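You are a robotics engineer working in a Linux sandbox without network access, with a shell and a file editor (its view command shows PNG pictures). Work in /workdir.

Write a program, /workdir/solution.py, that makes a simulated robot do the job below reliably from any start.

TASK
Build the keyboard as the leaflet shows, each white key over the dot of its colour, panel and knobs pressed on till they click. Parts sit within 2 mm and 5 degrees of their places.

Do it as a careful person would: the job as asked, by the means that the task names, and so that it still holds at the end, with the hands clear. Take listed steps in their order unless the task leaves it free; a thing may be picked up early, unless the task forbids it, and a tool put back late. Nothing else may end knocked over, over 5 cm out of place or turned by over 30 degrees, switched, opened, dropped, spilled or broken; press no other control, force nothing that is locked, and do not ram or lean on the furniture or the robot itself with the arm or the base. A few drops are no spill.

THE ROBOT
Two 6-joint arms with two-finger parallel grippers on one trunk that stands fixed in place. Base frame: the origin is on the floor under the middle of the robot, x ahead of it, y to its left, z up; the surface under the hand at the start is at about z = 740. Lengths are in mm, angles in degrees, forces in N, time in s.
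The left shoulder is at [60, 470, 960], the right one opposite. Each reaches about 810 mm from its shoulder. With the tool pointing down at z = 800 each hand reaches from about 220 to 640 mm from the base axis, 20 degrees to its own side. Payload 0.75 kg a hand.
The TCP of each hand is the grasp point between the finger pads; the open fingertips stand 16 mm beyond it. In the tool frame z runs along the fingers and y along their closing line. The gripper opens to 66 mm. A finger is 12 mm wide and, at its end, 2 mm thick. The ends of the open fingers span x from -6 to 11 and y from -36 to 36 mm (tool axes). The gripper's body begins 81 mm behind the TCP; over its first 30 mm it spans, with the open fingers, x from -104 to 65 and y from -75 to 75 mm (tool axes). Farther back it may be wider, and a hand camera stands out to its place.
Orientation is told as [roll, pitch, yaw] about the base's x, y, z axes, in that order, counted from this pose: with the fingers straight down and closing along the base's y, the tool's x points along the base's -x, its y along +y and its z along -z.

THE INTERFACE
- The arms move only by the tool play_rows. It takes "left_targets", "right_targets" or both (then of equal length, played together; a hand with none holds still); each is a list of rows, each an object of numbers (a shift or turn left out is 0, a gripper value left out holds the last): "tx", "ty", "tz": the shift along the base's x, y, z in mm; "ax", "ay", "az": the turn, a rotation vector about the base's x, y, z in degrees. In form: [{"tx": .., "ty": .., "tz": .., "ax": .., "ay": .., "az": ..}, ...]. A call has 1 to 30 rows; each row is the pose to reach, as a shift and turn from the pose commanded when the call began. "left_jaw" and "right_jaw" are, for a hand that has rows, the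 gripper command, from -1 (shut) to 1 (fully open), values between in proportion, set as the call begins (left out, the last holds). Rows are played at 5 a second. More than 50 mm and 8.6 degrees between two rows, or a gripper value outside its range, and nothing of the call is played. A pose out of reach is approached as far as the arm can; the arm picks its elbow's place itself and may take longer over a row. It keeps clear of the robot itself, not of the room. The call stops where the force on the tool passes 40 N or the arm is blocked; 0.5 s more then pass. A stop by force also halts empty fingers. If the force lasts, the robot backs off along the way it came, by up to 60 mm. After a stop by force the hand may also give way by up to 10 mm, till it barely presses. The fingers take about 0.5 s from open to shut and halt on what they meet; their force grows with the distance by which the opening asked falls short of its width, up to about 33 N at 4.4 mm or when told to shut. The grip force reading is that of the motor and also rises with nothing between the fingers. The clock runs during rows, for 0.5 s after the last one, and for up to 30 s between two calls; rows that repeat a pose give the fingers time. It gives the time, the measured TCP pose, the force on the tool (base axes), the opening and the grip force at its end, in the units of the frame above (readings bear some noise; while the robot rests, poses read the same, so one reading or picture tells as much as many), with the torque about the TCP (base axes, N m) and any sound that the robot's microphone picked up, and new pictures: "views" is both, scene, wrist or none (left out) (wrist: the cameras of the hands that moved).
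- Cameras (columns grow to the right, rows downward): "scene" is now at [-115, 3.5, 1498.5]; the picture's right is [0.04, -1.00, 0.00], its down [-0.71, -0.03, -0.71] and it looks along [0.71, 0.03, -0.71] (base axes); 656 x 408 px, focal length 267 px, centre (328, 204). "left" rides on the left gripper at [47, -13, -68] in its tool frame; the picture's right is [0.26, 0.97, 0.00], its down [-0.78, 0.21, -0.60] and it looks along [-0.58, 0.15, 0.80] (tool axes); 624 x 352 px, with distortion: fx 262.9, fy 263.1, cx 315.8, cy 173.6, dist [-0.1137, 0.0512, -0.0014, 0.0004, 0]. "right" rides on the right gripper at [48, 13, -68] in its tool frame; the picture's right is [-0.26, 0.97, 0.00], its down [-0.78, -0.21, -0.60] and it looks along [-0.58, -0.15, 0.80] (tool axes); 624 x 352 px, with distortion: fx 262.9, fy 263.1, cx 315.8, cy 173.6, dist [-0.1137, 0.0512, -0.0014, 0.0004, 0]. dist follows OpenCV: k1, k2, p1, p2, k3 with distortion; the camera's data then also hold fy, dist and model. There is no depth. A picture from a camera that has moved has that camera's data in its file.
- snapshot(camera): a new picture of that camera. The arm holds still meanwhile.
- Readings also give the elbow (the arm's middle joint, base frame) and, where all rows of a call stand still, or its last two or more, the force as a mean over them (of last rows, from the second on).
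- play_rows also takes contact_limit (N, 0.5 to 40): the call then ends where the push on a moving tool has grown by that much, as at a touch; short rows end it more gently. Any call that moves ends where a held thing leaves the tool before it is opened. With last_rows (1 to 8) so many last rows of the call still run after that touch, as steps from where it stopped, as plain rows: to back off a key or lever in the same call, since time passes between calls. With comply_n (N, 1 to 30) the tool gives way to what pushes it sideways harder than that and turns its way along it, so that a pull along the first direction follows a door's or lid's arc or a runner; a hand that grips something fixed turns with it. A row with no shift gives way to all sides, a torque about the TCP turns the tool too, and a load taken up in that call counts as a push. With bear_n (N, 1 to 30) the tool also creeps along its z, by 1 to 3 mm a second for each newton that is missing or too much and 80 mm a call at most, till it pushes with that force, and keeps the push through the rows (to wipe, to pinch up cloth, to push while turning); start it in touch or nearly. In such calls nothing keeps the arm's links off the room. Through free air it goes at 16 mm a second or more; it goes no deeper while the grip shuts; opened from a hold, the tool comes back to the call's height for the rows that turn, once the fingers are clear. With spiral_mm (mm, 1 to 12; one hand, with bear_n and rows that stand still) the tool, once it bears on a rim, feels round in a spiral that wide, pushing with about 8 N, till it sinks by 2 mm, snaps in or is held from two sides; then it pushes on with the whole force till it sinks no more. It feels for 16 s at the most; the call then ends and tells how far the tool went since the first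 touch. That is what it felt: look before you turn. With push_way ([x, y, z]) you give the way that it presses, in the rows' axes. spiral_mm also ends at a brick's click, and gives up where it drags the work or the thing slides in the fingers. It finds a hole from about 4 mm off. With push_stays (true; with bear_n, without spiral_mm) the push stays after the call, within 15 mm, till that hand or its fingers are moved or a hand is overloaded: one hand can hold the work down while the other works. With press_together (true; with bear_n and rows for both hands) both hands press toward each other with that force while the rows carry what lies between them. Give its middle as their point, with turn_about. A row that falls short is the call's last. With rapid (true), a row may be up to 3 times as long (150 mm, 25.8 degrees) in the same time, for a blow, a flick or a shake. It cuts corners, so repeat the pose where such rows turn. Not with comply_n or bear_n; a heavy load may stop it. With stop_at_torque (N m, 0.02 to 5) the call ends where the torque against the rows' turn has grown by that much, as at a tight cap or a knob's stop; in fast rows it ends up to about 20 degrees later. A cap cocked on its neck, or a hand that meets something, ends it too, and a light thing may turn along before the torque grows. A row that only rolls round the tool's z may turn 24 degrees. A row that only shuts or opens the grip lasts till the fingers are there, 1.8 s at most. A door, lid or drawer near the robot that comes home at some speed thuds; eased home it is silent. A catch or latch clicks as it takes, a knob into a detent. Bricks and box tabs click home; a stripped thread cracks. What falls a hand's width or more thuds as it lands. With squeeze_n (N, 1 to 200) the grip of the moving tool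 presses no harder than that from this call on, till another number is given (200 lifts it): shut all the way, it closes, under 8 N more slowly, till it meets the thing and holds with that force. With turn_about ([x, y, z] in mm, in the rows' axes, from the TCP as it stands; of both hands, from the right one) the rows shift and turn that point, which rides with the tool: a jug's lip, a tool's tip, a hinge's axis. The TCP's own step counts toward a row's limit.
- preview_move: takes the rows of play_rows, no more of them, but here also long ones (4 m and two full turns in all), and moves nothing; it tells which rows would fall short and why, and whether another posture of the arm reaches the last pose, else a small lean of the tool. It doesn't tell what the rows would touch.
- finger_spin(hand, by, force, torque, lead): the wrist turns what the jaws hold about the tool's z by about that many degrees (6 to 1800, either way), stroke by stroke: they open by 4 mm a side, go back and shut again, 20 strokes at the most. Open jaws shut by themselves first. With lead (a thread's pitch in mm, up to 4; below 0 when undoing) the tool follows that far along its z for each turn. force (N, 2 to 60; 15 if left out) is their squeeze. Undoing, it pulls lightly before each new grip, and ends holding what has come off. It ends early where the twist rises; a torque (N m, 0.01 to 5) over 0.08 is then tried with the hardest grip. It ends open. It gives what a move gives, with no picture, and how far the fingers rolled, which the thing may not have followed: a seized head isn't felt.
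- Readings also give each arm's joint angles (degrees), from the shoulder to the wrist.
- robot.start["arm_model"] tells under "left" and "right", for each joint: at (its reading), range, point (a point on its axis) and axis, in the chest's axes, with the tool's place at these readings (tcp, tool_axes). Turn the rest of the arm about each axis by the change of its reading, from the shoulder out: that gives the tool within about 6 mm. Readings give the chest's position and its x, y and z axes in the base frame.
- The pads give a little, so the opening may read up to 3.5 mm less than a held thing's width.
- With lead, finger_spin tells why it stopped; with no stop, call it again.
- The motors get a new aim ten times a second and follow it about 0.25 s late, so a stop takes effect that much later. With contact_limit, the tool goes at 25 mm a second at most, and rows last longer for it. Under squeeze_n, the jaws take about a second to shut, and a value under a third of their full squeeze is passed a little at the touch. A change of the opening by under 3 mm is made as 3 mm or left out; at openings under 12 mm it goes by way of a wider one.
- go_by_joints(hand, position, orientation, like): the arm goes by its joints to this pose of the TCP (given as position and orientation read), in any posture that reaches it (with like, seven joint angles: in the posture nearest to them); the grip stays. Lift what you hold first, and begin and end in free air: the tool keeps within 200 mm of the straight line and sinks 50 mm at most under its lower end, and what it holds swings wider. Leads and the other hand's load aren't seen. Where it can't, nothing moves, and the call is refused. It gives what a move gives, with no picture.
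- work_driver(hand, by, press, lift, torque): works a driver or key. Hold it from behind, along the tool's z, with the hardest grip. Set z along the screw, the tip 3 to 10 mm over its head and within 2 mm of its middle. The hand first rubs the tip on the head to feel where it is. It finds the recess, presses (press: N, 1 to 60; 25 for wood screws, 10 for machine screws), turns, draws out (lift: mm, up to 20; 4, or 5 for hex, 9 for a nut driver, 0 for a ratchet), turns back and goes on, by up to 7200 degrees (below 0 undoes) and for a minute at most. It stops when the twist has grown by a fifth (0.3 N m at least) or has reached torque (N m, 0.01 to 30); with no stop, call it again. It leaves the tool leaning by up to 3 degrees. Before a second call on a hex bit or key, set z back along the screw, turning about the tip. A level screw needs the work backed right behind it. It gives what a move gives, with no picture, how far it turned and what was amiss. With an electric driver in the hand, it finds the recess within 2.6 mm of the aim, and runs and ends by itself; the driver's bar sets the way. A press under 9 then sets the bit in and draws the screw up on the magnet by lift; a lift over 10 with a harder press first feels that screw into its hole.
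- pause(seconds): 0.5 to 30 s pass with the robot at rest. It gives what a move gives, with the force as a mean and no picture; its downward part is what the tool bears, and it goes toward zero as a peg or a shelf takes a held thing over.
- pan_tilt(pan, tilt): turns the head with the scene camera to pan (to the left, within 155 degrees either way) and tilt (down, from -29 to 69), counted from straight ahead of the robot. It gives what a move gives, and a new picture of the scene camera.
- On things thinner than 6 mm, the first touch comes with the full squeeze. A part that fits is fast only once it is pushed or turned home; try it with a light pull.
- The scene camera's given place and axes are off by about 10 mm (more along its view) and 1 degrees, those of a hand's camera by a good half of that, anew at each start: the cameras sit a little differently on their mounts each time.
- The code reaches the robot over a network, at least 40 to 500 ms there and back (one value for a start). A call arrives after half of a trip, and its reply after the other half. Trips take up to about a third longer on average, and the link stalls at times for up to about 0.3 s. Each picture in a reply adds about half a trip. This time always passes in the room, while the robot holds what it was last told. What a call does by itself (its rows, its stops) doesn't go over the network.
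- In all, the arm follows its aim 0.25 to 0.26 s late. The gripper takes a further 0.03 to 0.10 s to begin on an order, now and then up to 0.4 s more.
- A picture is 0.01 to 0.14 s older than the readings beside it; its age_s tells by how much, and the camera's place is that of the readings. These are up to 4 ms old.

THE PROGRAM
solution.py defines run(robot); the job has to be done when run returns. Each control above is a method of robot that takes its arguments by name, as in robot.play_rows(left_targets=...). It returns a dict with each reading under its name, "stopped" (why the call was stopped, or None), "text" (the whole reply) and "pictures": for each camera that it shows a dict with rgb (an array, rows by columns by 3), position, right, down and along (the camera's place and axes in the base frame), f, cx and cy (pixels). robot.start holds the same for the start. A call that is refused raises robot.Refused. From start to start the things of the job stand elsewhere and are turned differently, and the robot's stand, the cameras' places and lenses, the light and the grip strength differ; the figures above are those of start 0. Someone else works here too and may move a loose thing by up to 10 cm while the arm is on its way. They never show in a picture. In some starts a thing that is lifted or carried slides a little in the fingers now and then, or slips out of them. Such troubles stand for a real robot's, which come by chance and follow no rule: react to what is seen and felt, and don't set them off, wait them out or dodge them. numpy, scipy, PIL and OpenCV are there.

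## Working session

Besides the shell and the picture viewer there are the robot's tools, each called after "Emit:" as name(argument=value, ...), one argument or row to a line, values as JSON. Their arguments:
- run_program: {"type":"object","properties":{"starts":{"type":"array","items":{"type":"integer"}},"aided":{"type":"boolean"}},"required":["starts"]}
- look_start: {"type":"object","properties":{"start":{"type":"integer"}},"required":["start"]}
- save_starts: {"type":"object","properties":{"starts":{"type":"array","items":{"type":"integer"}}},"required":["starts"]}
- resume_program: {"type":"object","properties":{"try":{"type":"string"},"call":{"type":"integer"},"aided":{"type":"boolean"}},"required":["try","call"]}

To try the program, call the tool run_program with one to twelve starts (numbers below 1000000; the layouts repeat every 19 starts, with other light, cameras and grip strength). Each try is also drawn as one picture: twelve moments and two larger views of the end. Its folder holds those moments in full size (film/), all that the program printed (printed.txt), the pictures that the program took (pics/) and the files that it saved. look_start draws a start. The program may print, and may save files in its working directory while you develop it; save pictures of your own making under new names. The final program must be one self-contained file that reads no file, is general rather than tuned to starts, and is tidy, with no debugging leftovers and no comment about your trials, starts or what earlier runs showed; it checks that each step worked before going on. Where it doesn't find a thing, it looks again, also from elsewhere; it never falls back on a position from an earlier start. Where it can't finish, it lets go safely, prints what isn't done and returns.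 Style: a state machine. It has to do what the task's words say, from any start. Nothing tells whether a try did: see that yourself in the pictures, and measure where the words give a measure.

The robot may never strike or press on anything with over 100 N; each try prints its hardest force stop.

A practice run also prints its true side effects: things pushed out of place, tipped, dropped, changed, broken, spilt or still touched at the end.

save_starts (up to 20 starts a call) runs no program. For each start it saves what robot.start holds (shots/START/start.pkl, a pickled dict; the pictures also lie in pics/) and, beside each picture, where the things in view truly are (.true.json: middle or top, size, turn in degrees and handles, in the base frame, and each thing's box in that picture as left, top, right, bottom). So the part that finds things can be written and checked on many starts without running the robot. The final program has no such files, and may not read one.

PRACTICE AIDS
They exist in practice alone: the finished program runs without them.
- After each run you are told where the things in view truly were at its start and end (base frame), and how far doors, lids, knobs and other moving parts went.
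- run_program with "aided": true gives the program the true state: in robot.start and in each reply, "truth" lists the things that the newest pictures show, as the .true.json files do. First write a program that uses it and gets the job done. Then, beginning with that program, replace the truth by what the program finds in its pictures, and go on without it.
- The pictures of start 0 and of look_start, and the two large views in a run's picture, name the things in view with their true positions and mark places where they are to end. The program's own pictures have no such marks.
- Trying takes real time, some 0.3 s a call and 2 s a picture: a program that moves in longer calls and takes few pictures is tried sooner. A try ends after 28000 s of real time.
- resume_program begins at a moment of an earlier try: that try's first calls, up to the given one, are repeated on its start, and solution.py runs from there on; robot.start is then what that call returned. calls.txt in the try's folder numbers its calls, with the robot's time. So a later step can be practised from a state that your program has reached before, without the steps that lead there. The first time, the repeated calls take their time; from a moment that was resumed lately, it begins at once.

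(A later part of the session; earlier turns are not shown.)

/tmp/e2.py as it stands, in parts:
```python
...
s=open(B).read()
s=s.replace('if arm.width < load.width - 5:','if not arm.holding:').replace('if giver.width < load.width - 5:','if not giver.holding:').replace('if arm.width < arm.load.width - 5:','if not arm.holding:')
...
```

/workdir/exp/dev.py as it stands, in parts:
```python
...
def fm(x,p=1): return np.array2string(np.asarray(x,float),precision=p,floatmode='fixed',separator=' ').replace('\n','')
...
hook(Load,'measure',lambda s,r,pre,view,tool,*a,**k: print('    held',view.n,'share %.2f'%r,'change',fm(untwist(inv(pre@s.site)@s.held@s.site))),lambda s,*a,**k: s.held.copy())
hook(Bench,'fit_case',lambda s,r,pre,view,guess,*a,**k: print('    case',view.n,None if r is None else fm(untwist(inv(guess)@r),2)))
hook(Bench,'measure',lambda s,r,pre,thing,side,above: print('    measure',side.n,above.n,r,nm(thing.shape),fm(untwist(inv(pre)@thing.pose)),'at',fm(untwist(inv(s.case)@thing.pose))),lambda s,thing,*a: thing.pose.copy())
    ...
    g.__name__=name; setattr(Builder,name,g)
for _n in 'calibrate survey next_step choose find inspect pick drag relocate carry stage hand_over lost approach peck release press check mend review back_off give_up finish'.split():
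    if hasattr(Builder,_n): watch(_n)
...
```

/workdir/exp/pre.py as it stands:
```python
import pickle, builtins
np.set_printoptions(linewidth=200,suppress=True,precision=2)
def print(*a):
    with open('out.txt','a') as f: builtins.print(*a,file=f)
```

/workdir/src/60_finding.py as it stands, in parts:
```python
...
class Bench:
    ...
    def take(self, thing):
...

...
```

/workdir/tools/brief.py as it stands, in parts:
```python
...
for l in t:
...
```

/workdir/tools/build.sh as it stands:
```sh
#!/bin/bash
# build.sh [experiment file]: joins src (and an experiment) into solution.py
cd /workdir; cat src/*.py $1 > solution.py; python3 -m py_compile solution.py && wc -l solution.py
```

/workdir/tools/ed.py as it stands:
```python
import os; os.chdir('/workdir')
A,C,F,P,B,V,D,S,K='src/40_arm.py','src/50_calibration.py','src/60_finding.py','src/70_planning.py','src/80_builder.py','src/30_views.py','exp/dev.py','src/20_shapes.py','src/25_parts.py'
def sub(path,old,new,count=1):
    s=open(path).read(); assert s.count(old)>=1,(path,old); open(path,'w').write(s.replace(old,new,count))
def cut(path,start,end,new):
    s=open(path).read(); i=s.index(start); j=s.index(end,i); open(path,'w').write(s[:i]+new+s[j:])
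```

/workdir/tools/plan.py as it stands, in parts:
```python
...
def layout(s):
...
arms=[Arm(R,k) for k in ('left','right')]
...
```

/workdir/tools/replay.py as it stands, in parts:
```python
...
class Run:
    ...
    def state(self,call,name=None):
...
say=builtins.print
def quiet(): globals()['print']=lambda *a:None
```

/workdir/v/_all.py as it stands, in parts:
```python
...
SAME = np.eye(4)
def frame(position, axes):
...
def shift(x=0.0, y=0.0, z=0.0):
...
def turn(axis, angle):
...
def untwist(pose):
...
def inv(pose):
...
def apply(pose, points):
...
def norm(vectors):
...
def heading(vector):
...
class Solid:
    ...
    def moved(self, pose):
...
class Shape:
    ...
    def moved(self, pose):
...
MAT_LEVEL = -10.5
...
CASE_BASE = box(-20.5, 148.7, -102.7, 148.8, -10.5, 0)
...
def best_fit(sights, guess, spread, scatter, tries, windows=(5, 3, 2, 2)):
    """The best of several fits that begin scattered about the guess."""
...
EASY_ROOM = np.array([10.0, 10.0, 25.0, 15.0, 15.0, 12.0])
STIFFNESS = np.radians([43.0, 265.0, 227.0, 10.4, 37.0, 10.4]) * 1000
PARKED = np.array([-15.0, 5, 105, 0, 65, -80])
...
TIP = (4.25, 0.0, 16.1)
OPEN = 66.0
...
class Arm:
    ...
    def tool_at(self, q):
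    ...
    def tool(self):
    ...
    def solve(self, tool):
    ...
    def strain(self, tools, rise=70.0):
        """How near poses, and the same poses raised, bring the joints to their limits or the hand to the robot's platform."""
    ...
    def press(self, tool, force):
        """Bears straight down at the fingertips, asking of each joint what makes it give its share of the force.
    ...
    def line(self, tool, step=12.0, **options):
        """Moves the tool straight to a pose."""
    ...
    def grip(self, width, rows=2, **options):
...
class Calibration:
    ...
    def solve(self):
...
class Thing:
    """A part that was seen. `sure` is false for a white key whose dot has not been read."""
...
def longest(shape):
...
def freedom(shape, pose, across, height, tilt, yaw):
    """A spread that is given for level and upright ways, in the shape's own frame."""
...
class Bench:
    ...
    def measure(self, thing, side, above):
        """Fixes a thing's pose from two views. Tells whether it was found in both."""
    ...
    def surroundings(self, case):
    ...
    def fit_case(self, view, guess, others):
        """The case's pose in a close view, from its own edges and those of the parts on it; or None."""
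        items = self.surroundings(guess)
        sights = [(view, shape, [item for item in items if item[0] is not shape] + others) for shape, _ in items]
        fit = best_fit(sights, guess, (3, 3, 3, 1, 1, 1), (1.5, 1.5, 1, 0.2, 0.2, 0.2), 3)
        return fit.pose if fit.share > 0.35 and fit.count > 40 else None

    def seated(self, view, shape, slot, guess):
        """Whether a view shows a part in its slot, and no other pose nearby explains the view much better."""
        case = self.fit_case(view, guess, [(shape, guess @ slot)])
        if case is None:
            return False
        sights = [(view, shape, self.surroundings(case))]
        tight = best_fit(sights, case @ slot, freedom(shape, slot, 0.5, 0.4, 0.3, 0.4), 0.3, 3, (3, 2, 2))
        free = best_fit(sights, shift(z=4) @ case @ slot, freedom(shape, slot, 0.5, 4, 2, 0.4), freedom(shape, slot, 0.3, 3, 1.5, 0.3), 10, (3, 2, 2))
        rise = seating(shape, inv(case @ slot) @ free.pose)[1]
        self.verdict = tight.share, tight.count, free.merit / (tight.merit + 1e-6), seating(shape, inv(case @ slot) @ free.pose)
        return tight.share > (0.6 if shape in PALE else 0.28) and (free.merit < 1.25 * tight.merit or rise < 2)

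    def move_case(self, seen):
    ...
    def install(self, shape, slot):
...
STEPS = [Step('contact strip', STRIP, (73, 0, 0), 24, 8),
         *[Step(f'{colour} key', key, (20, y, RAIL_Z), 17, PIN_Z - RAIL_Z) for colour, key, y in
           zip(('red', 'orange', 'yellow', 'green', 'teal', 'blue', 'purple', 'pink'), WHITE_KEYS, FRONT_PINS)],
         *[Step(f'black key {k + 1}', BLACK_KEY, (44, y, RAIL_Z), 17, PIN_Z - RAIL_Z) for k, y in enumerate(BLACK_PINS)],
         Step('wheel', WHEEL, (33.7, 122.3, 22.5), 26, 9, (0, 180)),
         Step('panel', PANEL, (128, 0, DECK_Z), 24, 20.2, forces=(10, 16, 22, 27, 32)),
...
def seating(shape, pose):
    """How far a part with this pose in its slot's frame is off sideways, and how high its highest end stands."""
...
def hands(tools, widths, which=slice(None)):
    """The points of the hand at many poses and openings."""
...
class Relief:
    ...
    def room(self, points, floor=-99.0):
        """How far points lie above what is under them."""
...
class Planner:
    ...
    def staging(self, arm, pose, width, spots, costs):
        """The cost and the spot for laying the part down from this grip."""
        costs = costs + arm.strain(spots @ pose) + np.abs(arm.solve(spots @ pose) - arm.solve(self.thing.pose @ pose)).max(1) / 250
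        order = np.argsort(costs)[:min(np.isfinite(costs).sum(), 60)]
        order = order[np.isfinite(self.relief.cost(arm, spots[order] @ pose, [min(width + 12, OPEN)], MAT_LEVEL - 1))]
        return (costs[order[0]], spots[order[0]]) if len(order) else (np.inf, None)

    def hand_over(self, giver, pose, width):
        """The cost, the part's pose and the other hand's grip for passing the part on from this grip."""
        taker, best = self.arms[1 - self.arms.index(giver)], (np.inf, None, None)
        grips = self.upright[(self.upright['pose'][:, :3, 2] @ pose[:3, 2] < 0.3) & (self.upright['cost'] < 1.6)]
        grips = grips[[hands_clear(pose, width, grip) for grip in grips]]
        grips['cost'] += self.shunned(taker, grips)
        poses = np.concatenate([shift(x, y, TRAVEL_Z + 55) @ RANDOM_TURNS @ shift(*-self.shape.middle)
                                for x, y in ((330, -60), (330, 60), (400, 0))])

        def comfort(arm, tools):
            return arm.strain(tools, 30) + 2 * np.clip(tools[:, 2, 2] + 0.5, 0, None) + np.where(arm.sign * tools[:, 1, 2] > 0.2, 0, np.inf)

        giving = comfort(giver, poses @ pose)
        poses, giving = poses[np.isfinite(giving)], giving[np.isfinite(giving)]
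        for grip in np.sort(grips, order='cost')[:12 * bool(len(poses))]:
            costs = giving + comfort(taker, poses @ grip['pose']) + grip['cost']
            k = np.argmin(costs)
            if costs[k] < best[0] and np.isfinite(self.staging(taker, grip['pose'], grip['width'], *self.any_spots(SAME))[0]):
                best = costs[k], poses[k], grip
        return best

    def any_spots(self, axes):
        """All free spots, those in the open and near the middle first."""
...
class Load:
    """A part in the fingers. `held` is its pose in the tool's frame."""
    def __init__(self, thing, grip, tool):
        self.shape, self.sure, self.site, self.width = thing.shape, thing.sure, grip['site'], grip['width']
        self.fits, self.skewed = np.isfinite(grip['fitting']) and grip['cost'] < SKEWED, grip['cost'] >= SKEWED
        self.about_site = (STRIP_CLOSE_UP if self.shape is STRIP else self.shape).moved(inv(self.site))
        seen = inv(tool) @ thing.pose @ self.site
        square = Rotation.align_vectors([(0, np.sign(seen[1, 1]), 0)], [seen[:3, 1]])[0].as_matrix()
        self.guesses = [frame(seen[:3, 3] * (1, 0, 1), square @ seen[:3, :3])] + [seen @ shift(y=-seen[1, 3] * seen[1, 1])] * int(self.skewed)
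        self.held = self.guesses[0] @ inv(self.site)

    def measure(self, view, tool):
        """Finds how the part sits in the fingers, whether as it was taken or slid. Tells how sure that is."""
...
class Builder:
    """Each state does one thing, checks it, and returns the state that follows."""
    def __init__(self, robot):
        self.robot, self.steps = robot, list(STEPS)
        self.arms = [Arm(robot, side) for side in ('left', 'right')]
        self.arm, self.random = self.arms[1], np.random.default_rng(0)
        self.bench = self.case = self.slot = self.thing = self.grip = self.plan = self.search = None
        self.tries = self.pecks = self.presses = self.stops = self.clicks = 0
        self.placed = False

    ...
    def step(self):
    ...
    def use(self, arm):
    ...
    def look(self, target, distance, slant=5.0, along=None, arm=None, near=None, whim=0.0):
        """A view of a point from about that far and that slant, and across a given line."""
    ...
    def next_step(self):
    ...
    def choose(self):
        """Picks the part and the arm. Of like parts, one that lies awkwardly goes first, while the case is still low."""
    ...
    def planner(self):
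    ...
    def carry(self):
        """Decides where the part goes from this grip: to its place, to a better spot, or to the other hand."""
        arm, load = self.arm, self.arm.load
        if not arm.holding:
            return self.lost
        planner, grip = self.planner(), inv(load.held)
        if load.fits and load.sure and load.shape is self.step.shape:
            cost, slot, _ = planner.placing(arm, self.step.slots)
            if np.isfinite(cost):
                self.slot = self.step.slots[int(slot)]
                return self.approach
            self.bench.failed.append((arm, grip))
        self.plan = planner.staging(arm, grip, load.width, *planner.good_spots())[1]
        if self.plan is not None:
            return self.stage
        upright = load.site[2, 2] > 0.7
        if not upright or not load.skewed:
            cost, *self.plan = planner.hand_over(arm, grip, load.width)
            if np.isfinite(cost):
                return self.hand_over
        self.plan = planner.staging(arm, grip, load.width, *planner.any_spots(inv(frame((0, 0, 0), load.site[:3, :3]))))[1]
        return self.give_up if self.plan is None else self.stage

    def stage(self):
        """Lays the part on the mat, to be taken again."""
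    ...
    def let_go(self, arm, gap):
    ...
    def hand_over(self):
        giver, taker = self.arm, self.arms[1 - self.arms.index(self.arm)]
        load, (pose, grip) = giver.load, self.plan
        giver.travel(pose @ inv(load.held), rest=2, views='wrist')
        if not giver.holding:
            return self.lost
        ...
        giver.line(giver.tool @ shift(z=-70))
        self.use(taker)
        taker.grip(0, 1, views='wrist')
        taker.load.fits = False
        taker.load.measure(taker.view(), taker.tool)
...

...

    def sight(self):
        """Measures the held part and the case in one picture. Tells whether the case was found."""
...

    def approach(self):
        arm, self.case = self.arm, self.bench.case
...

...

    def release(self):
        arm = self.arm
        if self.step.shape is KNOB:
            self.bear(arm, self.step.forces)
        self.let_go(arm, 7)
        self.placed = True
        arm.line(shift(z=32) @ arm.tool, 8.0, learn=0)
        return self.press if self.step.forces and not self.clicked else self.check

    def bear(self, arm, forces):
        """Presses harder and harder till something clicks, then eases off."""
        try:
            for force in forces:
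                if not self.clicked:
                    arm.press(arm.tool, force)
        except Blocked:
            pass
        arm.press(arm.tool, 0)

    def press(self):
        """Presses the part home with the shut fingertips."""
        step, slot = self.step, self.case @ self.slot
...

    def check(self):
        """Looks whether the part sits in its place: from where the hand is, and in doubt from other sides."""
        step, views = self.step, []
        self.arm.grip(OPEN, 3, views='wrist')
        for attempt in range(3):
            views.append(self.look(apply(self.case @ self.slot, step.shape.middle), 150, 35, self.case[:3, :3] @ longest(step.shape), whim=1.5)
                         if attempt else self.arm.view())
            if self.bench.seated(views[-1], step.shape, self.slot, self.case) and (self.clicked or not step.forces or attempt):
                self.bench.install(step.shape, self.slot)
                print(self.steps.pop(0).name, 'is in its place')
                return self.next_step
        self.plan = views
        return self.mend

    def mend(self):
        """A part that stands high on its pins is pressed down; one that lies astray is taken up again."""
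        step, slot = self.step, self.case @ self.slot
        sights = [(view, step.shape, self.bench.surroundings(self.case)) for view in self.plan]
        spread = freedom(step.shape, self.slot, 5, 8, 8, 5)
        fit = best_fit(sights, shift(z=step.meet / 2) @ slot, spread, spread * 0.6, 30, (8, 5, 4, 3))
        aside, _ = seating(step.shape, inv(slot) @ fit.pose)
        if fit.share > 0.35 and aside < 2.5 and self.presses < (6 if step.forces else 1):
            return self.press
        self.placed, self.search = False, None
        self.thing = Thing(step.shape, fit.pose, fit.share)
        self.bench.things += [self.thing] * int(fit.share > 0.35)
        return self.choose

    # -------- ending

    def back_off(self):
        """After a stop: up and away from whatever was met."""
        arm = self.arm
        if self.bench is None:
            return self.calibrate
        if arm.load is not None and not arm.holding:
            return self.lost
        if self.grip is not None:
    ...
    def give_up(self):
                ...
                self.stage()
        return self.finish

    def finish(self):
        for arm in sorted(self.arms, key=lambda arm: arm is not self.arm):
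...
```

```bash
cd /workdir; python3 tools/brief.py 018_start0; python3 tools/brief.py 018_start13; grep -n "panel" runs/018_start0/out.txt | cut -c1-220 | tail -20; grep -n "panel" runs/018_start13/out.txt | cut -c1-220 | tail -20; ls exp tools; cat tools/plan.py tools/replay.py
```

```text
 SURVEY@2
17 t=76 purple key: c i pL  STAGE@25 c i pR  a k(0.5,9.5) r ch(0.0,0.1)(0.0,0.1)
46 t=159 pink key: c i pR  a k(2.9,15.6) k(2.4,16.1) k(4.2,18.0) k(0.7,9.3) r ch(0.5,0.5)(0.5,0.5)
73 t=219 black key 5: c i pL  STAGE@81 c i pR  a k(0.4,7.5) r ch(0.6,-0.4)(0.6,-0.4)
102 t=305 panel: c i pL GIVE_UP@110 [not done: panel, knob 1] FINISH@110 END@111
 SURVEY@2
17 t=82 contact strip: c i pR  a k(0.9,1.6) r ch(0.5,0.2)(0.5,0.2)
33 t=127 panel: c i pL GIVE_UP@42 [not done: panel, knob 1, knob 2, knob 3] FINISH@42 END@44
9:    observe 10 right gone: [] new: [('yellow', 0.88), ('panel', 0.72)]
16:    knob(140,-171 q0.98) purple(-53,237 q0.96) red(-35,301 q0.95) blue(47,-394 q0.95) teal(80,458 q0.95) orange(-79,-361 q0.94) knob(0,-253 q0.94) panel(186,273 q0.93) green(60,-192 q0.94) knob(-8,-319 q0.93) pink(-35
147:NEXT_STEP call 102 t=305 cpu=40 right panel
148:CHOOSE call 102 t=305 cpu=40 right panel
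149:    -> left panel [196. 273.  -0.   0.  -1.   0.] cost 0.2 fit 0.2 site [-9.7  0.0  4.2] lean 28 open 66
150:INSPECT call 103 t=311 cpu=40 left panel
152:    measure 104 105 True panel [-0.5  0.4 -1.4  0.2  1.0  0.1] at [195.8 272.9  -2.2   0.1   0.2   0.0]
153:    -> left panel [196. 273.  -2.   0.   0.   0.] cost 0.3 fit 0.2 site [-9.7  0.0  4.2] lean 28 open 66
154:PICK call 105 t=323 cpu=43 left panel
158:CARRY call 110 t=334 cpu=43 left panel
159:GIVE_UP call 110 t=334 cpu=44 left panel
160:not done: panel, knob 1
161:FINISH call 110 t=334 cpu=44 left panel
8:    observe 9 right gone: [] new: [('panel', 0.59)]
16:    panel(186,274 q0.98) red(-36,302 q0.96) purple(-36,247 q0.95) orange(-33,-203 q0.96) blue(-33,-258 q0.95) green(55,-315 q0.95) black(97,274 q0.87) knob(144,-339 q0.86) strip(191,-226 q0.84) yellow(-77,19 q0.83) kn
46:NEXT_STEP call 33 t=127 cpu=33 right panel
47:CHOOSE call 33 t=127 cpu=33 right panel
48:    -> left panel [196. 274.  -2.   0.  -1.   0.] cost 42.7 fit inf site [-9.7  4.9  4.3] lean 43 open 66
49:INSPECT call 34 t=134 cpu=33 left panel
51:    measure 35 36 True panel [-1.5 -0.4 -1.1 -0.2  1.0 -0.1] at [194.5 274.0  -2.6  -0.1  -0.1   0.1]
52:    -> left panel [194. 274.  -3.  -0.  -0.   0.] cost 42.8 fit inf site [-9.7  4.9  4.3] lean 43 open 66
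53:PICK call 36 t=145 cpu=34 left panel
57:CARRY call 42 t=157 cpu=34 left panel
58:GIVE_UP call 42 t=157 cpu=35 left panel
59:not done: panel, knob 1, knob 2, knob 3
60:FINISH call 42 t=157 cpu=35 left panel
exp:
cals.py
collect.py
dev.py
peck.py
pos.py
pre.py
slack.py
sub.py

tools:
ba0.py
ba1.py
ba2.py
base.py
brief.py
build.sh
data.py
det.py
det2.py
ed.py
edge.py
fing.py
fing2.py
fing3.py
fing4.py
force.py
held.py
held2.py
kin0.py
lib.py
pfit.py
pics.py
plan.py
rect.py
rectavg.py
replay.py
seat.py
t.py
t2.py
tab.py
tab2.py
up.py
from det import *
def layout(s):
    T=json.load(open(f'/workdir/shots/{s}/pics/000_scene.true.json'))['things']
    p=[t for t in T if 'panel' in t['name']][0]['centre']; B=Bench(shift(p[0]-184,p[1]-273,759.5))
    for t in T:
        try: sh,P=truth_pose(t)
        except KeyError: continue
        if sh is not KNOB: B.things.append(Thing(sh,P,.9))
    rng=np.random.default_rng(s)
    while sum(t.shape is KNOB for t in B.things)<3:
        P=B.case@shift(rng.uniform(0,150),rng.uniform(-330,-130),-10.5)
        if Relief(B).room(apply(P,np.c_[circle(0,0,22,12),np.zeros(12)])).min()>0: B.things.append(Thing(KNOB,P,.9))
    return B
class R: start=pickle.load(open('/workdir/shots/0/start.pkl','rb'))
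arms=[Arm(R,k) for k in ('left','right')]
if __name__=='__main__':
  for s in map(int,sys.argv[1].split(',')):
    B=layout(s); out=[]; t0=time.time()
    for st in STEPS:
        c=[t for t in B.things if t.shape is st.shape]
        if not c: out.append(st.name[:3]+' none'); B.fitted.append(st.shape.moved(st.slots[0])); continue
        res=[(Planner(arms,B,st,t).first_grip(),t) for t in c]; (cost,arm,g),t=min(res,key=lambda r:r[0][0])
        fit=''.join(a.side[0] for a,gr in Planner(arms,B,st,t).fitting if len(gr))
        out.append(f"{st.name[:3]} {arm.side[0] if arm else '-'}{cost:.0f}>{fit.upper()}")
        B.things.remove(t); B.fitted.append(st.shape.moved(st.slots[0]))
        if t.shape in STANDS: B.stands.append((STANDS[t.shape],t.pose))
    print(s,B.case[:2,3].astype(int),round(time.time()-t0),' '.join(out))
"""Offline replay: R=Run('runs/014_start0'); b,name=R.state(k); getattr(b,name)()"""
from lib import *
import builtins
exec(compile(open('/workdir/exp/dev.py').read(),'/workdir/exp/dev.py','exec'))
class Refused(Exception): pass
class End(Exception): pass
class Fake:
    replay=1; Refused=Refused
    def __init__(self,run,n): self.run,self.k=run,n; self.start=run.reply(n)
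    def __getattr__(self,name):
        def g(**kw):
            self.k+=1
            if self.k>=len(self.run.calls) or self.run.calls[self.k][0]!=name: raise End()
            if isinstance(self.run.calls[self.k][2],str): raise Refused(self.run.calls[self.k][2])
            return self.run.reply(self.k)
        return g
class Run:
    def __init__(self,d):
        self.d=d if d[0]=='/' else '/workdir/runs/'+d; self.__dict__.update(pickle.load(open(self.d+'/log.pkl','rb')))
        self.files={}
        for c in ('left','right','scene'):
            ns=[n for n,x in enumerate(self.calls) if not isinstance(x[2],str) and c in x[2]['pictures']]
            fs=sorted(glob.glob(self.d+'/pics/*_%s.png'%c),key=lambda f:int(os.path.basename(f).split('_')[0]))
            if len(ns)!=len(fs): builtins.print('pictures',c,len(ns),len(fs))
            self.files.update({(n,c):f for n,f in zip(ns,fs)})
    def reply(self,n):
        r=dict(self.calls[n][2]); r['pictures']={c:dict(p,rgb=cv2.imread(self.files[n,c])[...,::-1].copy()) for c,p in r['pictures'].items() if (n,c) in self.files}
        return r
    def state(self,call,name=None):
        nme,n,blob=[s for s in self.states if s[1]<=call and (name is None or s[0]==name)][-1]
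        spy=SPY[0]=Spy(Fake(self,n)); spy.calls=self.calls[:n+1]
        return loads(blob,spy),nme
    def view(self,n):
        _,side,pose,tool,width=[v for v in self.views if v[0]==n][-1]
        v=View(self.reply(n)['pictures'][side],pose); v.n,v.side,v.tool,v.width=n,side,tool,width
        fingers=np.zeros_like(v.free)
        for hull in FINGER_HULLS:
            for points in both_fingers(hull,width): fill_hull(fingers,v.project(apply(tool,points)),1)
        v.free[cv2.dilate(fingers,np.ones((9,9),np.uint8))>0]=0
        return v
    def after(self,n):
        nme,k,blob=next(s for s in self.states if s[1]>=n)
        return loads(blob,Spy(Fake(self,0)))
    def pic(self,n,sc=1.0,case=True,things=False,gamma=.8,crop=None,fingers=False):
        v=self.view(n); b=self.after(n); a=b.arms[v.side=='right']; items=[]
        if a.load is not None: items.append((a.load.shape,v.tool@a.load.held))
        if case and b.bench is not None:
            c=b.case if b.case is not None else b.bench.case; sur=b.bench.surroundings(c)
            items+= [(s,p,[x for x in sur if x[0] is not s]+items[:a.load is not None]) for s,p in sur]
        if things: items+=[(t.shape,t.pose) for t in b.bench.things]
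        if fingers: v.free=v.inside; items.append((FingerOutline(v.width),v.tool))
        im=show(v,items,sc=sc,gamma=gamma,crop=crop); cv2.putText(im,str(n),(5,18),0,.6,(0,255,0),2); return im
say=builtins.print
def quiet(): globals()['print']=lambda *a:None
```

```bash
cd /workdir; cat > tools/t.py <<'E'
from replay import *
quiet()
R=Run('018_start0'); b,n=R.state(110,'carry'); a=b.arm; L=a.load
say(n,L.fits,L.sure,fm(untwist(inv(L.guesses[0])@L.held@L.site)), fm(untwist(inv(b.grip['pose']))),fm(untwist(L.held)))
p=b.planner()
for nme,g in (('held',inv(L.held)),('plan',b.grip['pose'])):
  for h in (1.5,5,10,15,18):
    t=b.bench.case@b.step.slots[0]@shift(z=h)@g
    say(nme,h,fm(a.solve(t)),fm(a.solve(shift(z=70)@t)),a.strain(t[None]),[fm(p.relief.room(hands(t[None],w),MAT_LEVEL).min()) for w in (54,61)])
for arm,gr in p.fitting: say(arm.side,[(fm(g['pose'][:3,3],0),round(g['cost'],2)) for g in gr])
say(fm(untwist(b.bench.case)))
E
cd tools; python3 t.py; sed -n 150,158p ../runs/018_start0/out.txt; python3 plan.py 0,1,2,3,4,5,6,7,8,9,10,11,12,13,14,15,16,17,18
```

```text
carry True True [-0.4 -0.0  1.4 -0.1  0.1  0.1] [   2.9   -9.7   18.6 -111.6  111.6  -27.8] [   5.1   -9.8   17.0 -111.6  111.7  -27.6]
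held 1.5 [ 46.5  76.9  11.9  22.1  73.2 135.9] [ 46.5  71.0  11.9  21.6  78.8 137.9] [inf] ['-0.4', '-0.4']
held 5 [ 46.5  76.6  11.9  22.1  73.5 136.0] [ 46.5  70.7  11.9  21.6  79.0 138.0] [inf] ['3.1', '3.1']
held 10 [ 46.5  76.2  11.9  22.0  73.9 136.1] [ 46.5  70.3  11.9  21.5  79.4 138.1] [inf] ['8.1', '8.1']
held 15 [ 46.5  75.8  11.9  22.0  74.3 136.3] [ 46.5  69.9  11.9  21.5  79.8 138.2] [inf] ['13.1', '13.1']
held 18 [ 46.5  75.5  11.9  22.0  74.5 136.4] [ 46.5  69.6  11.9  21.5  80.0 138.3] [inf] ['16.1', '16.1']
plan 1.5 [ 46.6  76.7  11.9  22.0  73.2 136.1] [ 46.6  70.8  11.9  21.5  78.8 138.0] [inf] ['2.1', '2.1']
plan 5 [ 46.6  76.4  11.9  22.0  73.5 136.2] [ 46.6  70.5  11.9  21.5  79.0 138.1] [inf] ['5.6', '5.6']
plan 10 [ 46.6  76.0  11.9  21.9  73.9 136.3] [ 46.6  70.1  11.9  21.4  79.4 138.3] [inf] ['10.6', '10.6']
plan 15 [ 46.6  75.6  11.9  21.9  74.3 136.5] [ 46.6  69.7  11.9  21.4  79.8 138.4] [inf] ['15.6', '15.6']
plan 18 [ 46.6  75.3  11.9  21.9  74.5 136.6] [ 46.6  69.5  11.9  21.4  80.0 138.5] [inf] ['18.6', '18.6']
left []
right [('[-10. -75.  19.]', np.float64(3.05)), ('[-10. -71.  17.]', np.float64(2.55)), ('[-10. -67.  16.]', np.float64(2.15)), ('[-10. -65.  16.]', np.float64(1.83)), ('[-10. -64.  15.]', np.float64(2.21)), ('[-10. -63.  14.]', np.float64(3.09)), ('[-10. -75.  19.]', np.float64(3.05)), ('[-10. -79.  17.]', np.float64(2.55)), ('[-10. -83.  16.]', np.float64(2.15)), ('[-10. -85.  16.]', np.float64(1.82)), ('[-10. -86.  15.]', np.float64(2.02)), ('[-10. -87.  14.]', np.float64(2.18)), ('[-10. -88.  14.]', np.float64(2.35)), ('[-10. -89.  13.]', np.float64(2.48)), ('[-10. -25.  19.]', np.float64(1.94)), ('[-10. -21.  17.]', np.float64(1.44)), ('[-10. -17.  16.]', np.float64(1.2)), ('[-10. -25.  19.]', np.float64(2.27)), ('[-10.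 -29.  17.]', np.float64(1.44)), ('[-10. -33.  16.]', np.float64(1.04)), ('[-10. -35.  16.]', np.float64(0.71)), ('[-10. -36.  15.]', np.float64(0.91)), ('[-10. -37.  14.]', np.float64(1.07)), ('[-10. -38.  14.]', np.float64(1.24)), ('[-10. -39.  13.]', np.float64(1.37)), ('[-10.  -0.  19.]', np.float64(1.38)), ('[-10.   4.  17.]', np.float64(0.9)), ('[-10.  -4.  17.]', np.float64(0.89)), ('[-10.  -8.  16.]', np.float64(0.48)), ('[-10. -10.  16.]', np.float64(0.15)), ('[-10. -11.  15.]', np.float64(0.35)), ('[-10. -12.  14.]', np.float64(0.52)), ('[-10. -13.  14.]', np.float64(0.68)), ('[-10. -14.  13.]', np.float64(0.82)), ('[-10.  24.  19.]', np.float64(1.92)), ('[-10.  28.  17.]', np.float64(1.67)), ('[-10.  20.  17.]', np.float64(1.64)), ('[-10.  16.  16.]', np.float64(1.02)), ('[-10.  14.  16.]', np.float64(0.68)), ('[-10.  13.  15.]', np.float64(0.88)), ('[-10.  12.  14.]', np.float64(1.05)), ('[-10.  11.  14.]', np.float64(1.22)), ('[-10.  10.  13.]', np.float64(1.35))]
[ 393.4 -134.0  760.5    0.0   -0.0   -0.3]
INSPECT call 103 t=311 cpu=40 left panel
    observe 104 left gone: [] new: []
    measure 104 105 True panel [-0.5  0.4 -1.4  0.2  1.0  0.1] at [195.8 272.9  -2.2   0.1   0.2   0.0]
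    -> left panel [196. 273.  -2.   0.   0.   0.] cost 0.3 fit 0.2 site [-9.7  0.0  4.2] lean 28 open 66
PICK call 105 t=323 cpu=43 left panel
    sink 108 drop 11.0 lag -1.1 miss [-1.08  0.78 -1.08] [-0.2  0.1  0.0] q [ 22.  60.  51.  32.  63. 102.] F [-2.7, 1.5, 2.3]
    grip 109 0.0 -> 54.3 33.4
    held 110 share 0.75 change [-0.4 -0.0  1.4 -0.1  0.1  0.1]
CARRY call 110 t=334 cpu=43 left panel
0 [ 393 -133] 5 con r0>R red l3>LR ora r1>R yel r8>R gre r1>R tea l6>R blu r2>R pur l7>R pin r2>R bla l2>LR bla l6>R bla l6>R bla l6>R bla l6>R whe r0>LR pan l6>R kno r0>LR kno r0>R kno r0>R
1 [443 -33] 7 con r1>LR red l1>L ora r3>LR yel l1>LR gre r1>LR tea l6>R blu r1>R pur l7>R pin r2>R bla l0>L bla l0>LR bla l1>LR bla l6>R bla r77>R whe r6>L pan l8>R kno r1>LR kno r0>LR kno r0>R
2 [443 -33] 3 con r1>LR red l1>L ora r2>LR yel l1>LR gre r1>LR tea l7>R blu r3>R pur l7>R pin r2>R bla l0>L bla l0>LR bla l1>LR bla l6>R bla l6>R whe r6>L pan l8>R kno r1>LR kno r0>LR kno r0>R
3 [443 -83] 8 con r1>R red l1>LR ora r1>LR yel r1>R gre r1>R tea l7>R blu r6>R pur l7>R pin r2>R bla l1>LR bla l2>LR bla l6>R bla l6>R bla l73>R whe r6>LR pan l8>R kno r0>LR kno r0>R kno r0>R
4 [ 443 -133] 4 con r0>R red l7>R ora r1>R yel r1>R gre r1>R tea l7>R blu r2>R pur l7>R pin r2>R bla l6>R bla l6>R bla l6>R bla l6>R bla r68>R whe r1>LR pan l9>R kno r0>R kno r0>R kno r0>R
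5 [ 443 -133] 4 con r0>R red l10>R ora r1>R yel r1>R gre r7>R tea l7>R blu r2>R pur l7>R pin r2>R bla r1>R bla l6>R bla l6>R bla l6>R bla l6>R whe r1>LR pan l9>R kno r0>R kno r0>R kno r0>R
6 [ 393 -133] 3 con r0>R red l3>LR ora r2>R yel r1>R gre r1>R tea l7>R blu r2>R pur l7>R pin r2>R bla r1>LR bla l6>R bla l6>R bla l6>R bla l6>R whe r0>LR pan l6>R kno r0>LR kno r0>R kno r0>R
7 [443 -33] 2 con r1>LR red l1>L ora r2>LR yel l1>LR gre r2>LR tea l7>R blu r1>R pur l7>R pin r2>R bla l0>L bla l0>LR bla r0>LR bla l6>R bla l6>R whe r6>L pan l8>R kno r1>LR kno r0>LR kno r0>R
8 [393 -33] 2 con r0>LR red l1>LR ora r2>LR yel l1>LR gre r1>LR tea l7>LR blu r1>R pur l7>R pin r2>R bla l0>LR bla l0>LR bla l0>LR bla l1>LR bla l6>R whe r6>L pan l1>LR kno r0>LR kno r0>LR kno r0>LR
9 [493 -83] 4 con r67>R red l4>LR ora r1>R yel l7>R gre r3>R tea l7>R blu r2>R pur l7>R pin r7>R bla l7>R bla l6>R bla l6>R bla l6>R bla l6>R whe r6>L pan l69>R kno r1>R kno r1>R kno r0>R
10 [ 493 -133] 5 con r67>R red l8>R ora r1>R yel r1>R gre r1>R tea l7>R blu r1>R pur l7>R pin r2>R bla l6>R bla l6>R bla l6>R bla l6>R bla l6>R whe r3>LR pan l69>R kno r1>R kno r0>R kno r0>R
11 [443 -83] 10 con r1>R red l7>LR ora r2>LR yel l6>R gre r2>R tea l7>R blu r1>R pur l7>R pin r2>R bla l1>LR bla l6>LR bla l6>R bla l6>R bla -inf>R whe r6>LR pan l8>R kno r0>LR kno r0>R kno r0>R
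12 [443 -83] 3 con r1>R red l1>LR ora r1>LR yel r1>R gre r3>R tea l7>R blu r1>R pur l7>R pin r2>R bla r0>LR bla l2>LR bla l6>R bla l6>R bla l6>R whe r6>LR pan l8>R kno r0>LR kno r0>R kno r0>R
13 [ 443 -183] 10 con r0>R red l7>R ora r2>R yel r1>R gre r7>R tea l16>R blu r6>R pur r1>R pin r15>R bla r0>R bla l6>R bla l6>R bla l6>R bla l6>R whe r0>LR pan l68>R kno r0>R kno r0>R kno r0>R
14 [443 -33] 2 con r1>LR red l1>L ora r2>LR yel l1>LR gre r2>LR tea l7>R blu r6>R pur l7>R pin r2>R bla l0>L bla l0>LR bla l1>LR bla l6>R bla l6>R whe r6>L pan l8>R kno r1>LR kno r0>LR kno r0>R
15 [443 -33] 2 con r1>LR red l1>L ora r2>LR yel l1>LR gre r1>LR tea l7>R blu r1>R pur l7>R pin r2>R bla l0>L bla l0>LR bla l1>LR bla l6>R bla l6>R whe r6>L pan l8>R kno r1>LR kno r0>LR kno r0>R
16 [443 -33] 2 con r1>LR red l2>L ora r2>LR yel l1>LR gre r2>LR tea l7>R blu r1>R pur l7>R pin r2>R bla l0>L bla l0>LR bla l1>LR bla l6>R bla l6>R whe r6>L pan l8>R kno r1>LR kno r0>LR kno r0>R
17 [443 -83] 9 con r1>R red l1>LR ora r1>LR yel l6>R gre r1>R tea l7>R blu r1>R pur l7>R pin r68>R bla l1>LR bla r1>LR bla l6>R bla l6>R bla l15>R whe r6>LR pan l8>R kno r0>LR kno r0>R kno r0>R
18 [393 -33] 7 con r0>LR red l1>LR ora r1>LR yel l15>LR gre r2>LR tea l3>LR blu r2>R pur l7>R pin r2>R bla l0>LR bla l0>LR bla l0>LR bla l1>LR bla l6>R whe r6>L pan l1>LR kno r0>LR kno r0>LR kno r0>LR
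```

```bash
cd /workdir; cat > tools/t2.py <<'E'
from ed import *
sub(A,"STIFFNESS = np.radians([43.0, 265.0, 227.0, 10.4, 37.0, 10.4]) * 1000","STIFFNESS = np.radians([300.0, 248.0, 232.0, 60.0, 500.0, 500.0]) * 1000")
cut(B,"    def release(self):","    def press(self):",'''    def release(self):
        arm = self.arm
        self.let_go(arm, 7)
        self.placed = True
        arm.line(shift(z=32) @ arm.tool, 8.0, learn=0)
        return self.press if self.step.forces and not self.clicked else self.check

    def bear(self, arm, forces):
        """Presses harder and harder till something clicks, steering against any drift, then eases off."""
        start = arm.tool
        try:
            for force in forces:
                drift = apply(arm.tool, TIP) - apply(start, TIP)
                if self.clicked or norm(drift[:2]) > 5:
                    break
                arm.press(shift(*-drift[:2]) @ start, force)
        except Blocked:
            pass
        arm.press(arm.tool, 0)

''')
cut(B,"    def check(self):","    # -------- ending",'''    def check(self):
        """Looks whether the part sits in its place: from where the hand is, and in doubt from other sides."""
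        step, self.views = self.step, []
        self.arm.grip(OPEN, 3, views='wrist')
        for attempt in range(3):
            view = self.arm.view() if not attempt else self.look(
                apply(self.case @ self.slot, step.shape.middle), 150, 35, self.case[:3, :3] @ longest(step.shape), whim=1.5)
            self.views.append(view)
            if self.find_case(view, [(step.shape, self.case @ self.slot)]):
                seated = self.bench.seated(view, step.shape, self.slot, self.case)
                if (self.clicked or seated and attempt) if step.forces else seated:
                    return self.done
        return self.done if step.forces and self.clicked else self.mend

    def done(self):
        self.bench.install(self.step.shape, self.slot)
        print(self.steps.pop(0).name, 'is in its place')
        return self.next_step

    def mend(self):
        """A part that stands high on its pins is pressed down; one that lies astray is taken up again."""
        step, slot = self.step, self.case @ self.slot
        sights = [(view, step.shape, self.bench.surroundings(self.case)) for view in self.views]
        spread = freedom(step.shape, self.slot, 5, 8, 8, 5)
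        fit = best_fit(sights, shift(z=step.meet / 2) @ slot, spread, spread * 0.6, 30, (8, 5, 4, 3))
        aside, rise = seating(step.shape, inv(slot) @ fit.pose)
        if fit.share > 0.35 and aside < 2.5:
            if self.presses < (6 if step.forces else 1):
                return self.press
            if rise < (6 if step.forces else 2):
                return self.done
        self.placed, self.search = False, None
        self.thing = Thing(step.shape, fit.pose, fit.share)
        self.bench.things += [self.thing] * int(fit.share > 0.35)
        return self.choose

''')
cut(B,"    def sight(self):","    def approach(self):",'''    def find_case(self, view, others):
        """Measures the case in a close view, and notes it if it has been moved. Tells whether it was found."""
        case = self.bench.fit_case(view, self.case, others)
        if case is not None:
            self.case = case
            if norm(apply(case, CASE_BASE.corners)[:, :2] - apply(self.bench.case, CASE_BASE.corners)[:, :2]).max() > 4:
                self.bench.move_case(case)
        return case is not None

    def sight(self):
        """Measures the held part and the case in one picture. Tells whether the case was found."""
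        arm, view = self.arm, self.arm.view()
        arm.load.measure(view, arm.tool)
        return self.find_case(view, [(arm.load.shape, arm.tool @ arm.load.held)])

''')
sub(B,"self.plan = self.search = None\n        self.tries","self.plan = self.search = self.views = None\n        self.tries")
cut(F,"        fit = best_fit(sights, guess, (3, 3, 3, 1, 1, 1), (1.5","        tight = best_fit",'''        fit = best_fit(sights, guess, (3, 3, 3, 1, 1, 1), (1.5, 1.5, 1, 0.2, 0.2, 0.2), 3)
        if fit.share < 0.5:
            wide = best_fit(sights, guess, (8, 8, 3, 1, 1, 3), (4, 4, 1, 0.2, 0.2, 1.5), 10, (8, 5, 3, 2, 2))
            fit = wide if wide.merit > 1.2 * fit.merit else fit
        self.share = fit.share
        return fit.pose if fit.share > 0.35 and fit.count > 40 else None

    def seated(self, view, shape, slot, case):
        """Whether a view shows a part in its slot, and no other pose nearby explains the view much better."""
        sights = [(view, shape, self.surroundings(case))]
''')
sub(D,"None if r is None else fm(untwist(inv(guess)@r),2))","'%.2f'%s.share,None if r is None else fm(untwist(inv(guess)@r),2))")
sub(D,"release press check mend","release press check done mend")
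sub(P,"[min(width + 12, OPEN)], MAT_LEVEL - 1))]","[min(width + 12, OPEN)], MAT_LEVEL - 4))]")
sub(B,"        self.shape, self.sure, self.site, self.width = thing.shape, thing.sure, grip['site'], grip['width']\n","        self.shape, self.sure, self.site, self.width = thing.shape, thing.sure, grip['site'], grip['width']\n        self.origin = thing.pose\n")
sub(B,"        self.plan = planner.staging(arm, grip, load.width, *planner.any_spots(inv(frame((0, 0, 0), load.site[:3, :3]))))[1]\n        return self.give_up if self.plan is None else self.stage\n",
'''        self.plan = self.any_spot()
        return self.stage

    def any_spot(self):
        """Some place to lay the part down: a free spot on the mat, or else where it came from."""
        arm, load, planner = self.arm, self.arm.load, self.planner()
        spot = planner.staging(arm, inv(load.held), load.width, *planner.any_spots(inv(frame((0, 0, 0), load.site[:3, :3]))))[1]
        return load.origin if spot is None else spot
''')
cut(B,"        arm, load = self.arm, self.arm.load\n        if load is not None:\n            planner","        return self.finish\n\n    def finish",'''        if self.arm.holding:
            self.plan = self.any_spot()
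            self.stage()
''')
sub(B,"        self.use(taker)\n","        self.use(taker)\n        taker.load.origin = load.origin\n")
E
cd tools; python3 t2.py; ./build.sh; cat > t.py <<'E'
from replay import *
quiet()
for d,n in (('018_start0',110),('018_start13',42)):
    R=Run(d); b,_=R.state(n,'carry'); b.arm.load.origin=SAME; r=b.carry(); say(r.__name__,fm(untwist(inv(b.bench.case)@b.plan)) if r.__name__=='stage' else '',fm(untwist(b.arm.load.held)))
import glob
for d in ('018_start14','018_start17','018_start18','018_start0'):
    R=Run(d); sh=[]
    for name,n0,blob in R.states:
        if name in ('check','peck'):
            b,_=R.state(n0,name); n=n0+(name=='check')
            try: v=R.view(n)
            except Exception: continue
            b.bench.fit_case(v,b.case,[(b.step.shape,b.case@b.slot if name=='check' else v.tool@b.arm.load.held)]); sh.append('%s%d:%.2f'%(name[0],n,b.bench.share))
    say(d,*sh)
R=Run('018_start14')
for name,n0,blob in R.states:
    if name=='press':
        b,_=R.state(R.states[R.states.index((name,n0,blob))+1][1]); a=b.arm; tool=shift(z=-30)@a.tool; q=a.solve(tool)
        levers = np.array([apply(a.tool_at(q + step), TIP)[2] - apply(tool, TIP)[2] for step in 0.1 * np.eye(6)]) / np.radians(0.1)
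        g=-levers/STIFFNESS; az=turn('z',heading(tool[:3,3]-a.shoulder))[:3,:3]
        say(fm(q,0),fm(levers,0),fm((apply(a.tool_at(q+g),TIP)-apply(tool,TIP))@az,2))
E
python3 t.py
```

```text
1928 solution.py
stage [-58.3  26.0 -10.5   0.0  -0.0   0.0] [   5.1   -9.8   17.0 -111.6  111.7  -27.6]
stage [-447.4  179.3 -759.6    0.1   -0.1    0.0] [   8.0   -9.6   26.8 -102.3  103.7  -41.1]
018_start14 p26:0.77 c48:0.68 p80:0.75 c96:0.63 p104:0.68 c155:0.66 p168:0.73 c189:0.67
018_start17 p41:0.81 c57:0.70 p65:0.73 c82:0.72
018_start18 p50:0.79 c58:0.77 p80:0.87 c87:0.84 p97:0.70 c124:0.71 p135:0.72 c159:0.71
018_start0 p39:0.74 c46:0.75 p54:0.75 c73:0.75 p95:0.75 c102:0.72
[ 38.  57.  51.  17.  40. 143.] [   0. -694. -408.   34. -116.    1.] [-0.96 -0.02 -2.70]
[ 37.  55.  52.   8.  53. 146.] [   0. -653. -372.   18.  -83.    1.] [-0.91 -0.03 -2.33]
[ 37.  54.  53.   9.  50. 146.] [   0. -657. -378.   20.  -90.    1.] [-0.92 -0.03 -2.38]
[ 37.  55.  52.   8.  52. 145.] [   0. -656. -376.   19.  -86.    1.] [-0.90 -0.03 -2.36]
[ 32.  51.  56.  14.  52. 142.] [   0. -645. -373.   35.  -82.    0.] [-0.86 -0.05 -2.31]
```

```bash
cd /workdir; sed -i 's/        if fit.share < 0.5:\n            wide/XX/; s/if fit.share < 0.5:$/if fit.share < 0.58:/' src/60_finding.py; grep -n "0.58" src/60_finding.py; tools/build.sh; cat > tools/chain.py <<'E'
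from plan import *
def chain(s,only=None,jit=None):
    B=layout(s); b=Builder(R); b.bench=B; out=[]; t0=time.time()
    if jit is not None:
        M=shift(*jit[:2]); B.case=B.mat=M@B.case
        for t in B.things: t.pose=M@t.pose
    for st in STEPS:
        b.steps=[st]; b.next_step(); txt=st.name[:3]+':'
        c=[t for t in B.things if t.shape is st.shape]
        if not c: out.append(txt+'none'); B.fitted.append(st.shape.moved(st.slots[0])); continue
        b.use=lambda arm: setattr(b,'arm',arm)
        for k in range(5):
            if b.choose().__name__!='inspect': txt+='NOGRIP'; B.things.remove(c[0]) if c[0] in B.things else 0; break
            a=b.arm; tool=b.thing.pose@b.grip['pose']; a.joints=a.solve(shift(z=32)@tool); a.load=Load(b.thing,b.grip,tool); a.width=a.load.width; B.take(b.thing)
            txt+=a.side[0]+'~'*int(a.load.skewed); r=b.carry().__name__
            if r=='hand_over':
                pose,g=b.plan; o=b.arms[1-b.arms.index(a)]; old=a.load; a.load=None; a=b.arm=o; a.joints=a.solve(pose@g['pose']); a.load=Load(Thing(st.shape,pose,1,square=False),g,pose@g['pose']); a.load.fits=False; a.load.origin=old.origin; a.width=a.load.width
                txt+='H'; r=b.carry().__name__
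            org=a.load.origin; a.load=None
            if r=='approach': break
            if r=='stage':
                txt+='BACK' if b.plan is org else ''
                B.things.append(Thing(st.shape,b.plan,.75))
            else: txt+=r.upper(); break
        else: txt+='LOOP'
        out.append(txt); B.fitted.append(st.shape.moved(st.slots[0]))
    print(s,round(time.time()-t0),' '.join(out),flush=True)
if __name__=='__main__':
    for s in map(int,sys.argv[1].split(',')): chain(s,jit=np.array(sys.argv[2].split(','),float) if len(sys.argv)>2 else None)
E
cd tools; (python3 chain.py 0,1,3,4,5,9,10 > /tmp/a.txt 2>&1 &) ; python3 chain.py 11,13,14,17,18,8,12; sleep 5; cat /tmp/a.txt
```

```text
292:        if fit.share < 0.58:
1928 solution.py
11 13 con:r red:ll ora:r yel:lr gre:r tea:lr blu:r pur:lr pin:r bla:l bla:lr bla:lr bla:lr bla:NOGRIP whe:rl pan:lr kno:r kno:r kno:r
13 12 con:r red:lr ora:r yel:r gre:rr tea:lHr blu:rr pur:r pin:rHr bla:r bla:lr bla:lr bla:lr bla:lr whe:r pan:l~r kno:r kno:r kno:r
14 3 con:r red:l ora:r yel:l gre:r tea:lr blu:rr pur:lr pin:r bla:l bla:l bla:l bla:lr bla:lr whe:rl pan:lr kno:r kno:r kno:r
17 12 con:r red:l ora:r yel:lr gre:r tea:lr blu:r pur:lr pin:r~r bla:l bla:r bla:lr bla:lr bla:lHr whe:rl pan:lr kno:r kno:r kno:r
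18 6 con:r red:l ora:r yel:lHl gre:r tea:l blu:r pur:lr pin:r bla:l bla:l bla:l bla:l bla:lr whe:rl pan:l kno:r kno:r kno:r
8 2 con:r red:l ora:r yel:l gre:r tea:lr blu:r pur:lr pin:r bla:l bla:l bla:l bla:l bla:lr whe:rl pan:l kno:r kno:r kno:r
12 3 con:r red:l ora:r yel:r gre:r tea:lr blu:r pur:lr pin:r bla:r bla:l bla:lr bla:lr bla:lr whe:rl pan:lr kno:r kno:r kno:r
0 6 con:r red:l ora:r yel:rr gre:r tea:lr blu:r pur:lr pin:r bla:l bla:lr bla:lr bla:lr bla:lr whe:r pan:lr kno:r kno:r kno:r
1 4 con:r red:l ora:r yel:l gre:r tea:lr blu:r pur:lr pin:r bla:r~l bla:l bla:l bla:lr bla:rr whe:rl pan:lr kno:r kno:r kno:r
3 5 con:r red:l ora:r yel:r gre:r tea:lr blu:rr pur:lr pin:r bla:l~l bla:r bla:lr bla:lr bla:lr whe:rl pan:lr kno:r kno:r kno:r
4 7 con:r red:lr ora:r yel:r gre:r tea:lr blu:r pur:lr pin:r bla:r~r bla:lr bla:lr bla:lr bla:lr whe:r pan:lr kno:r kno:r kno:r
5 6 con:r red:lr ora:r yel:r gre:rr tea:lr blu:r pur:lr pin:r bla:r bla:lr bla:lr bla:lr bla:lr whe:r pan:lr kno:r kno:r kno:r
9 6 con:r~r red:l ora:r yel:lr gre:r tea:lr blu:r pur:lr pin:rr bla:lr bla:lr bla:lr bla:lr bla:lr whe:rl pan:l~r kno:r kno:r kno:r
10 7 con:r~r red:lr ora:r yel:r gre:r tea:lr blu:r pur:lr pin:r bla:lr bla:lr bla:lr bla:lr bla:lr whe:r pan:l~r kno:r kno:r kno:r
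```

```bash
cd /workdir; tools/build.sh "exp/pre.py exp/dev.py"; df -h /workdir | tail -1; du -sh runs; free -m
```

```text
2033 solution.py
/dev/vda        252G  2.6G   79G   4% /
993M	runs
               total        used        free      shared  buff/cache   available
Mem:            3984         353        3531          13         323        3631
Swap:              0           0           0
```

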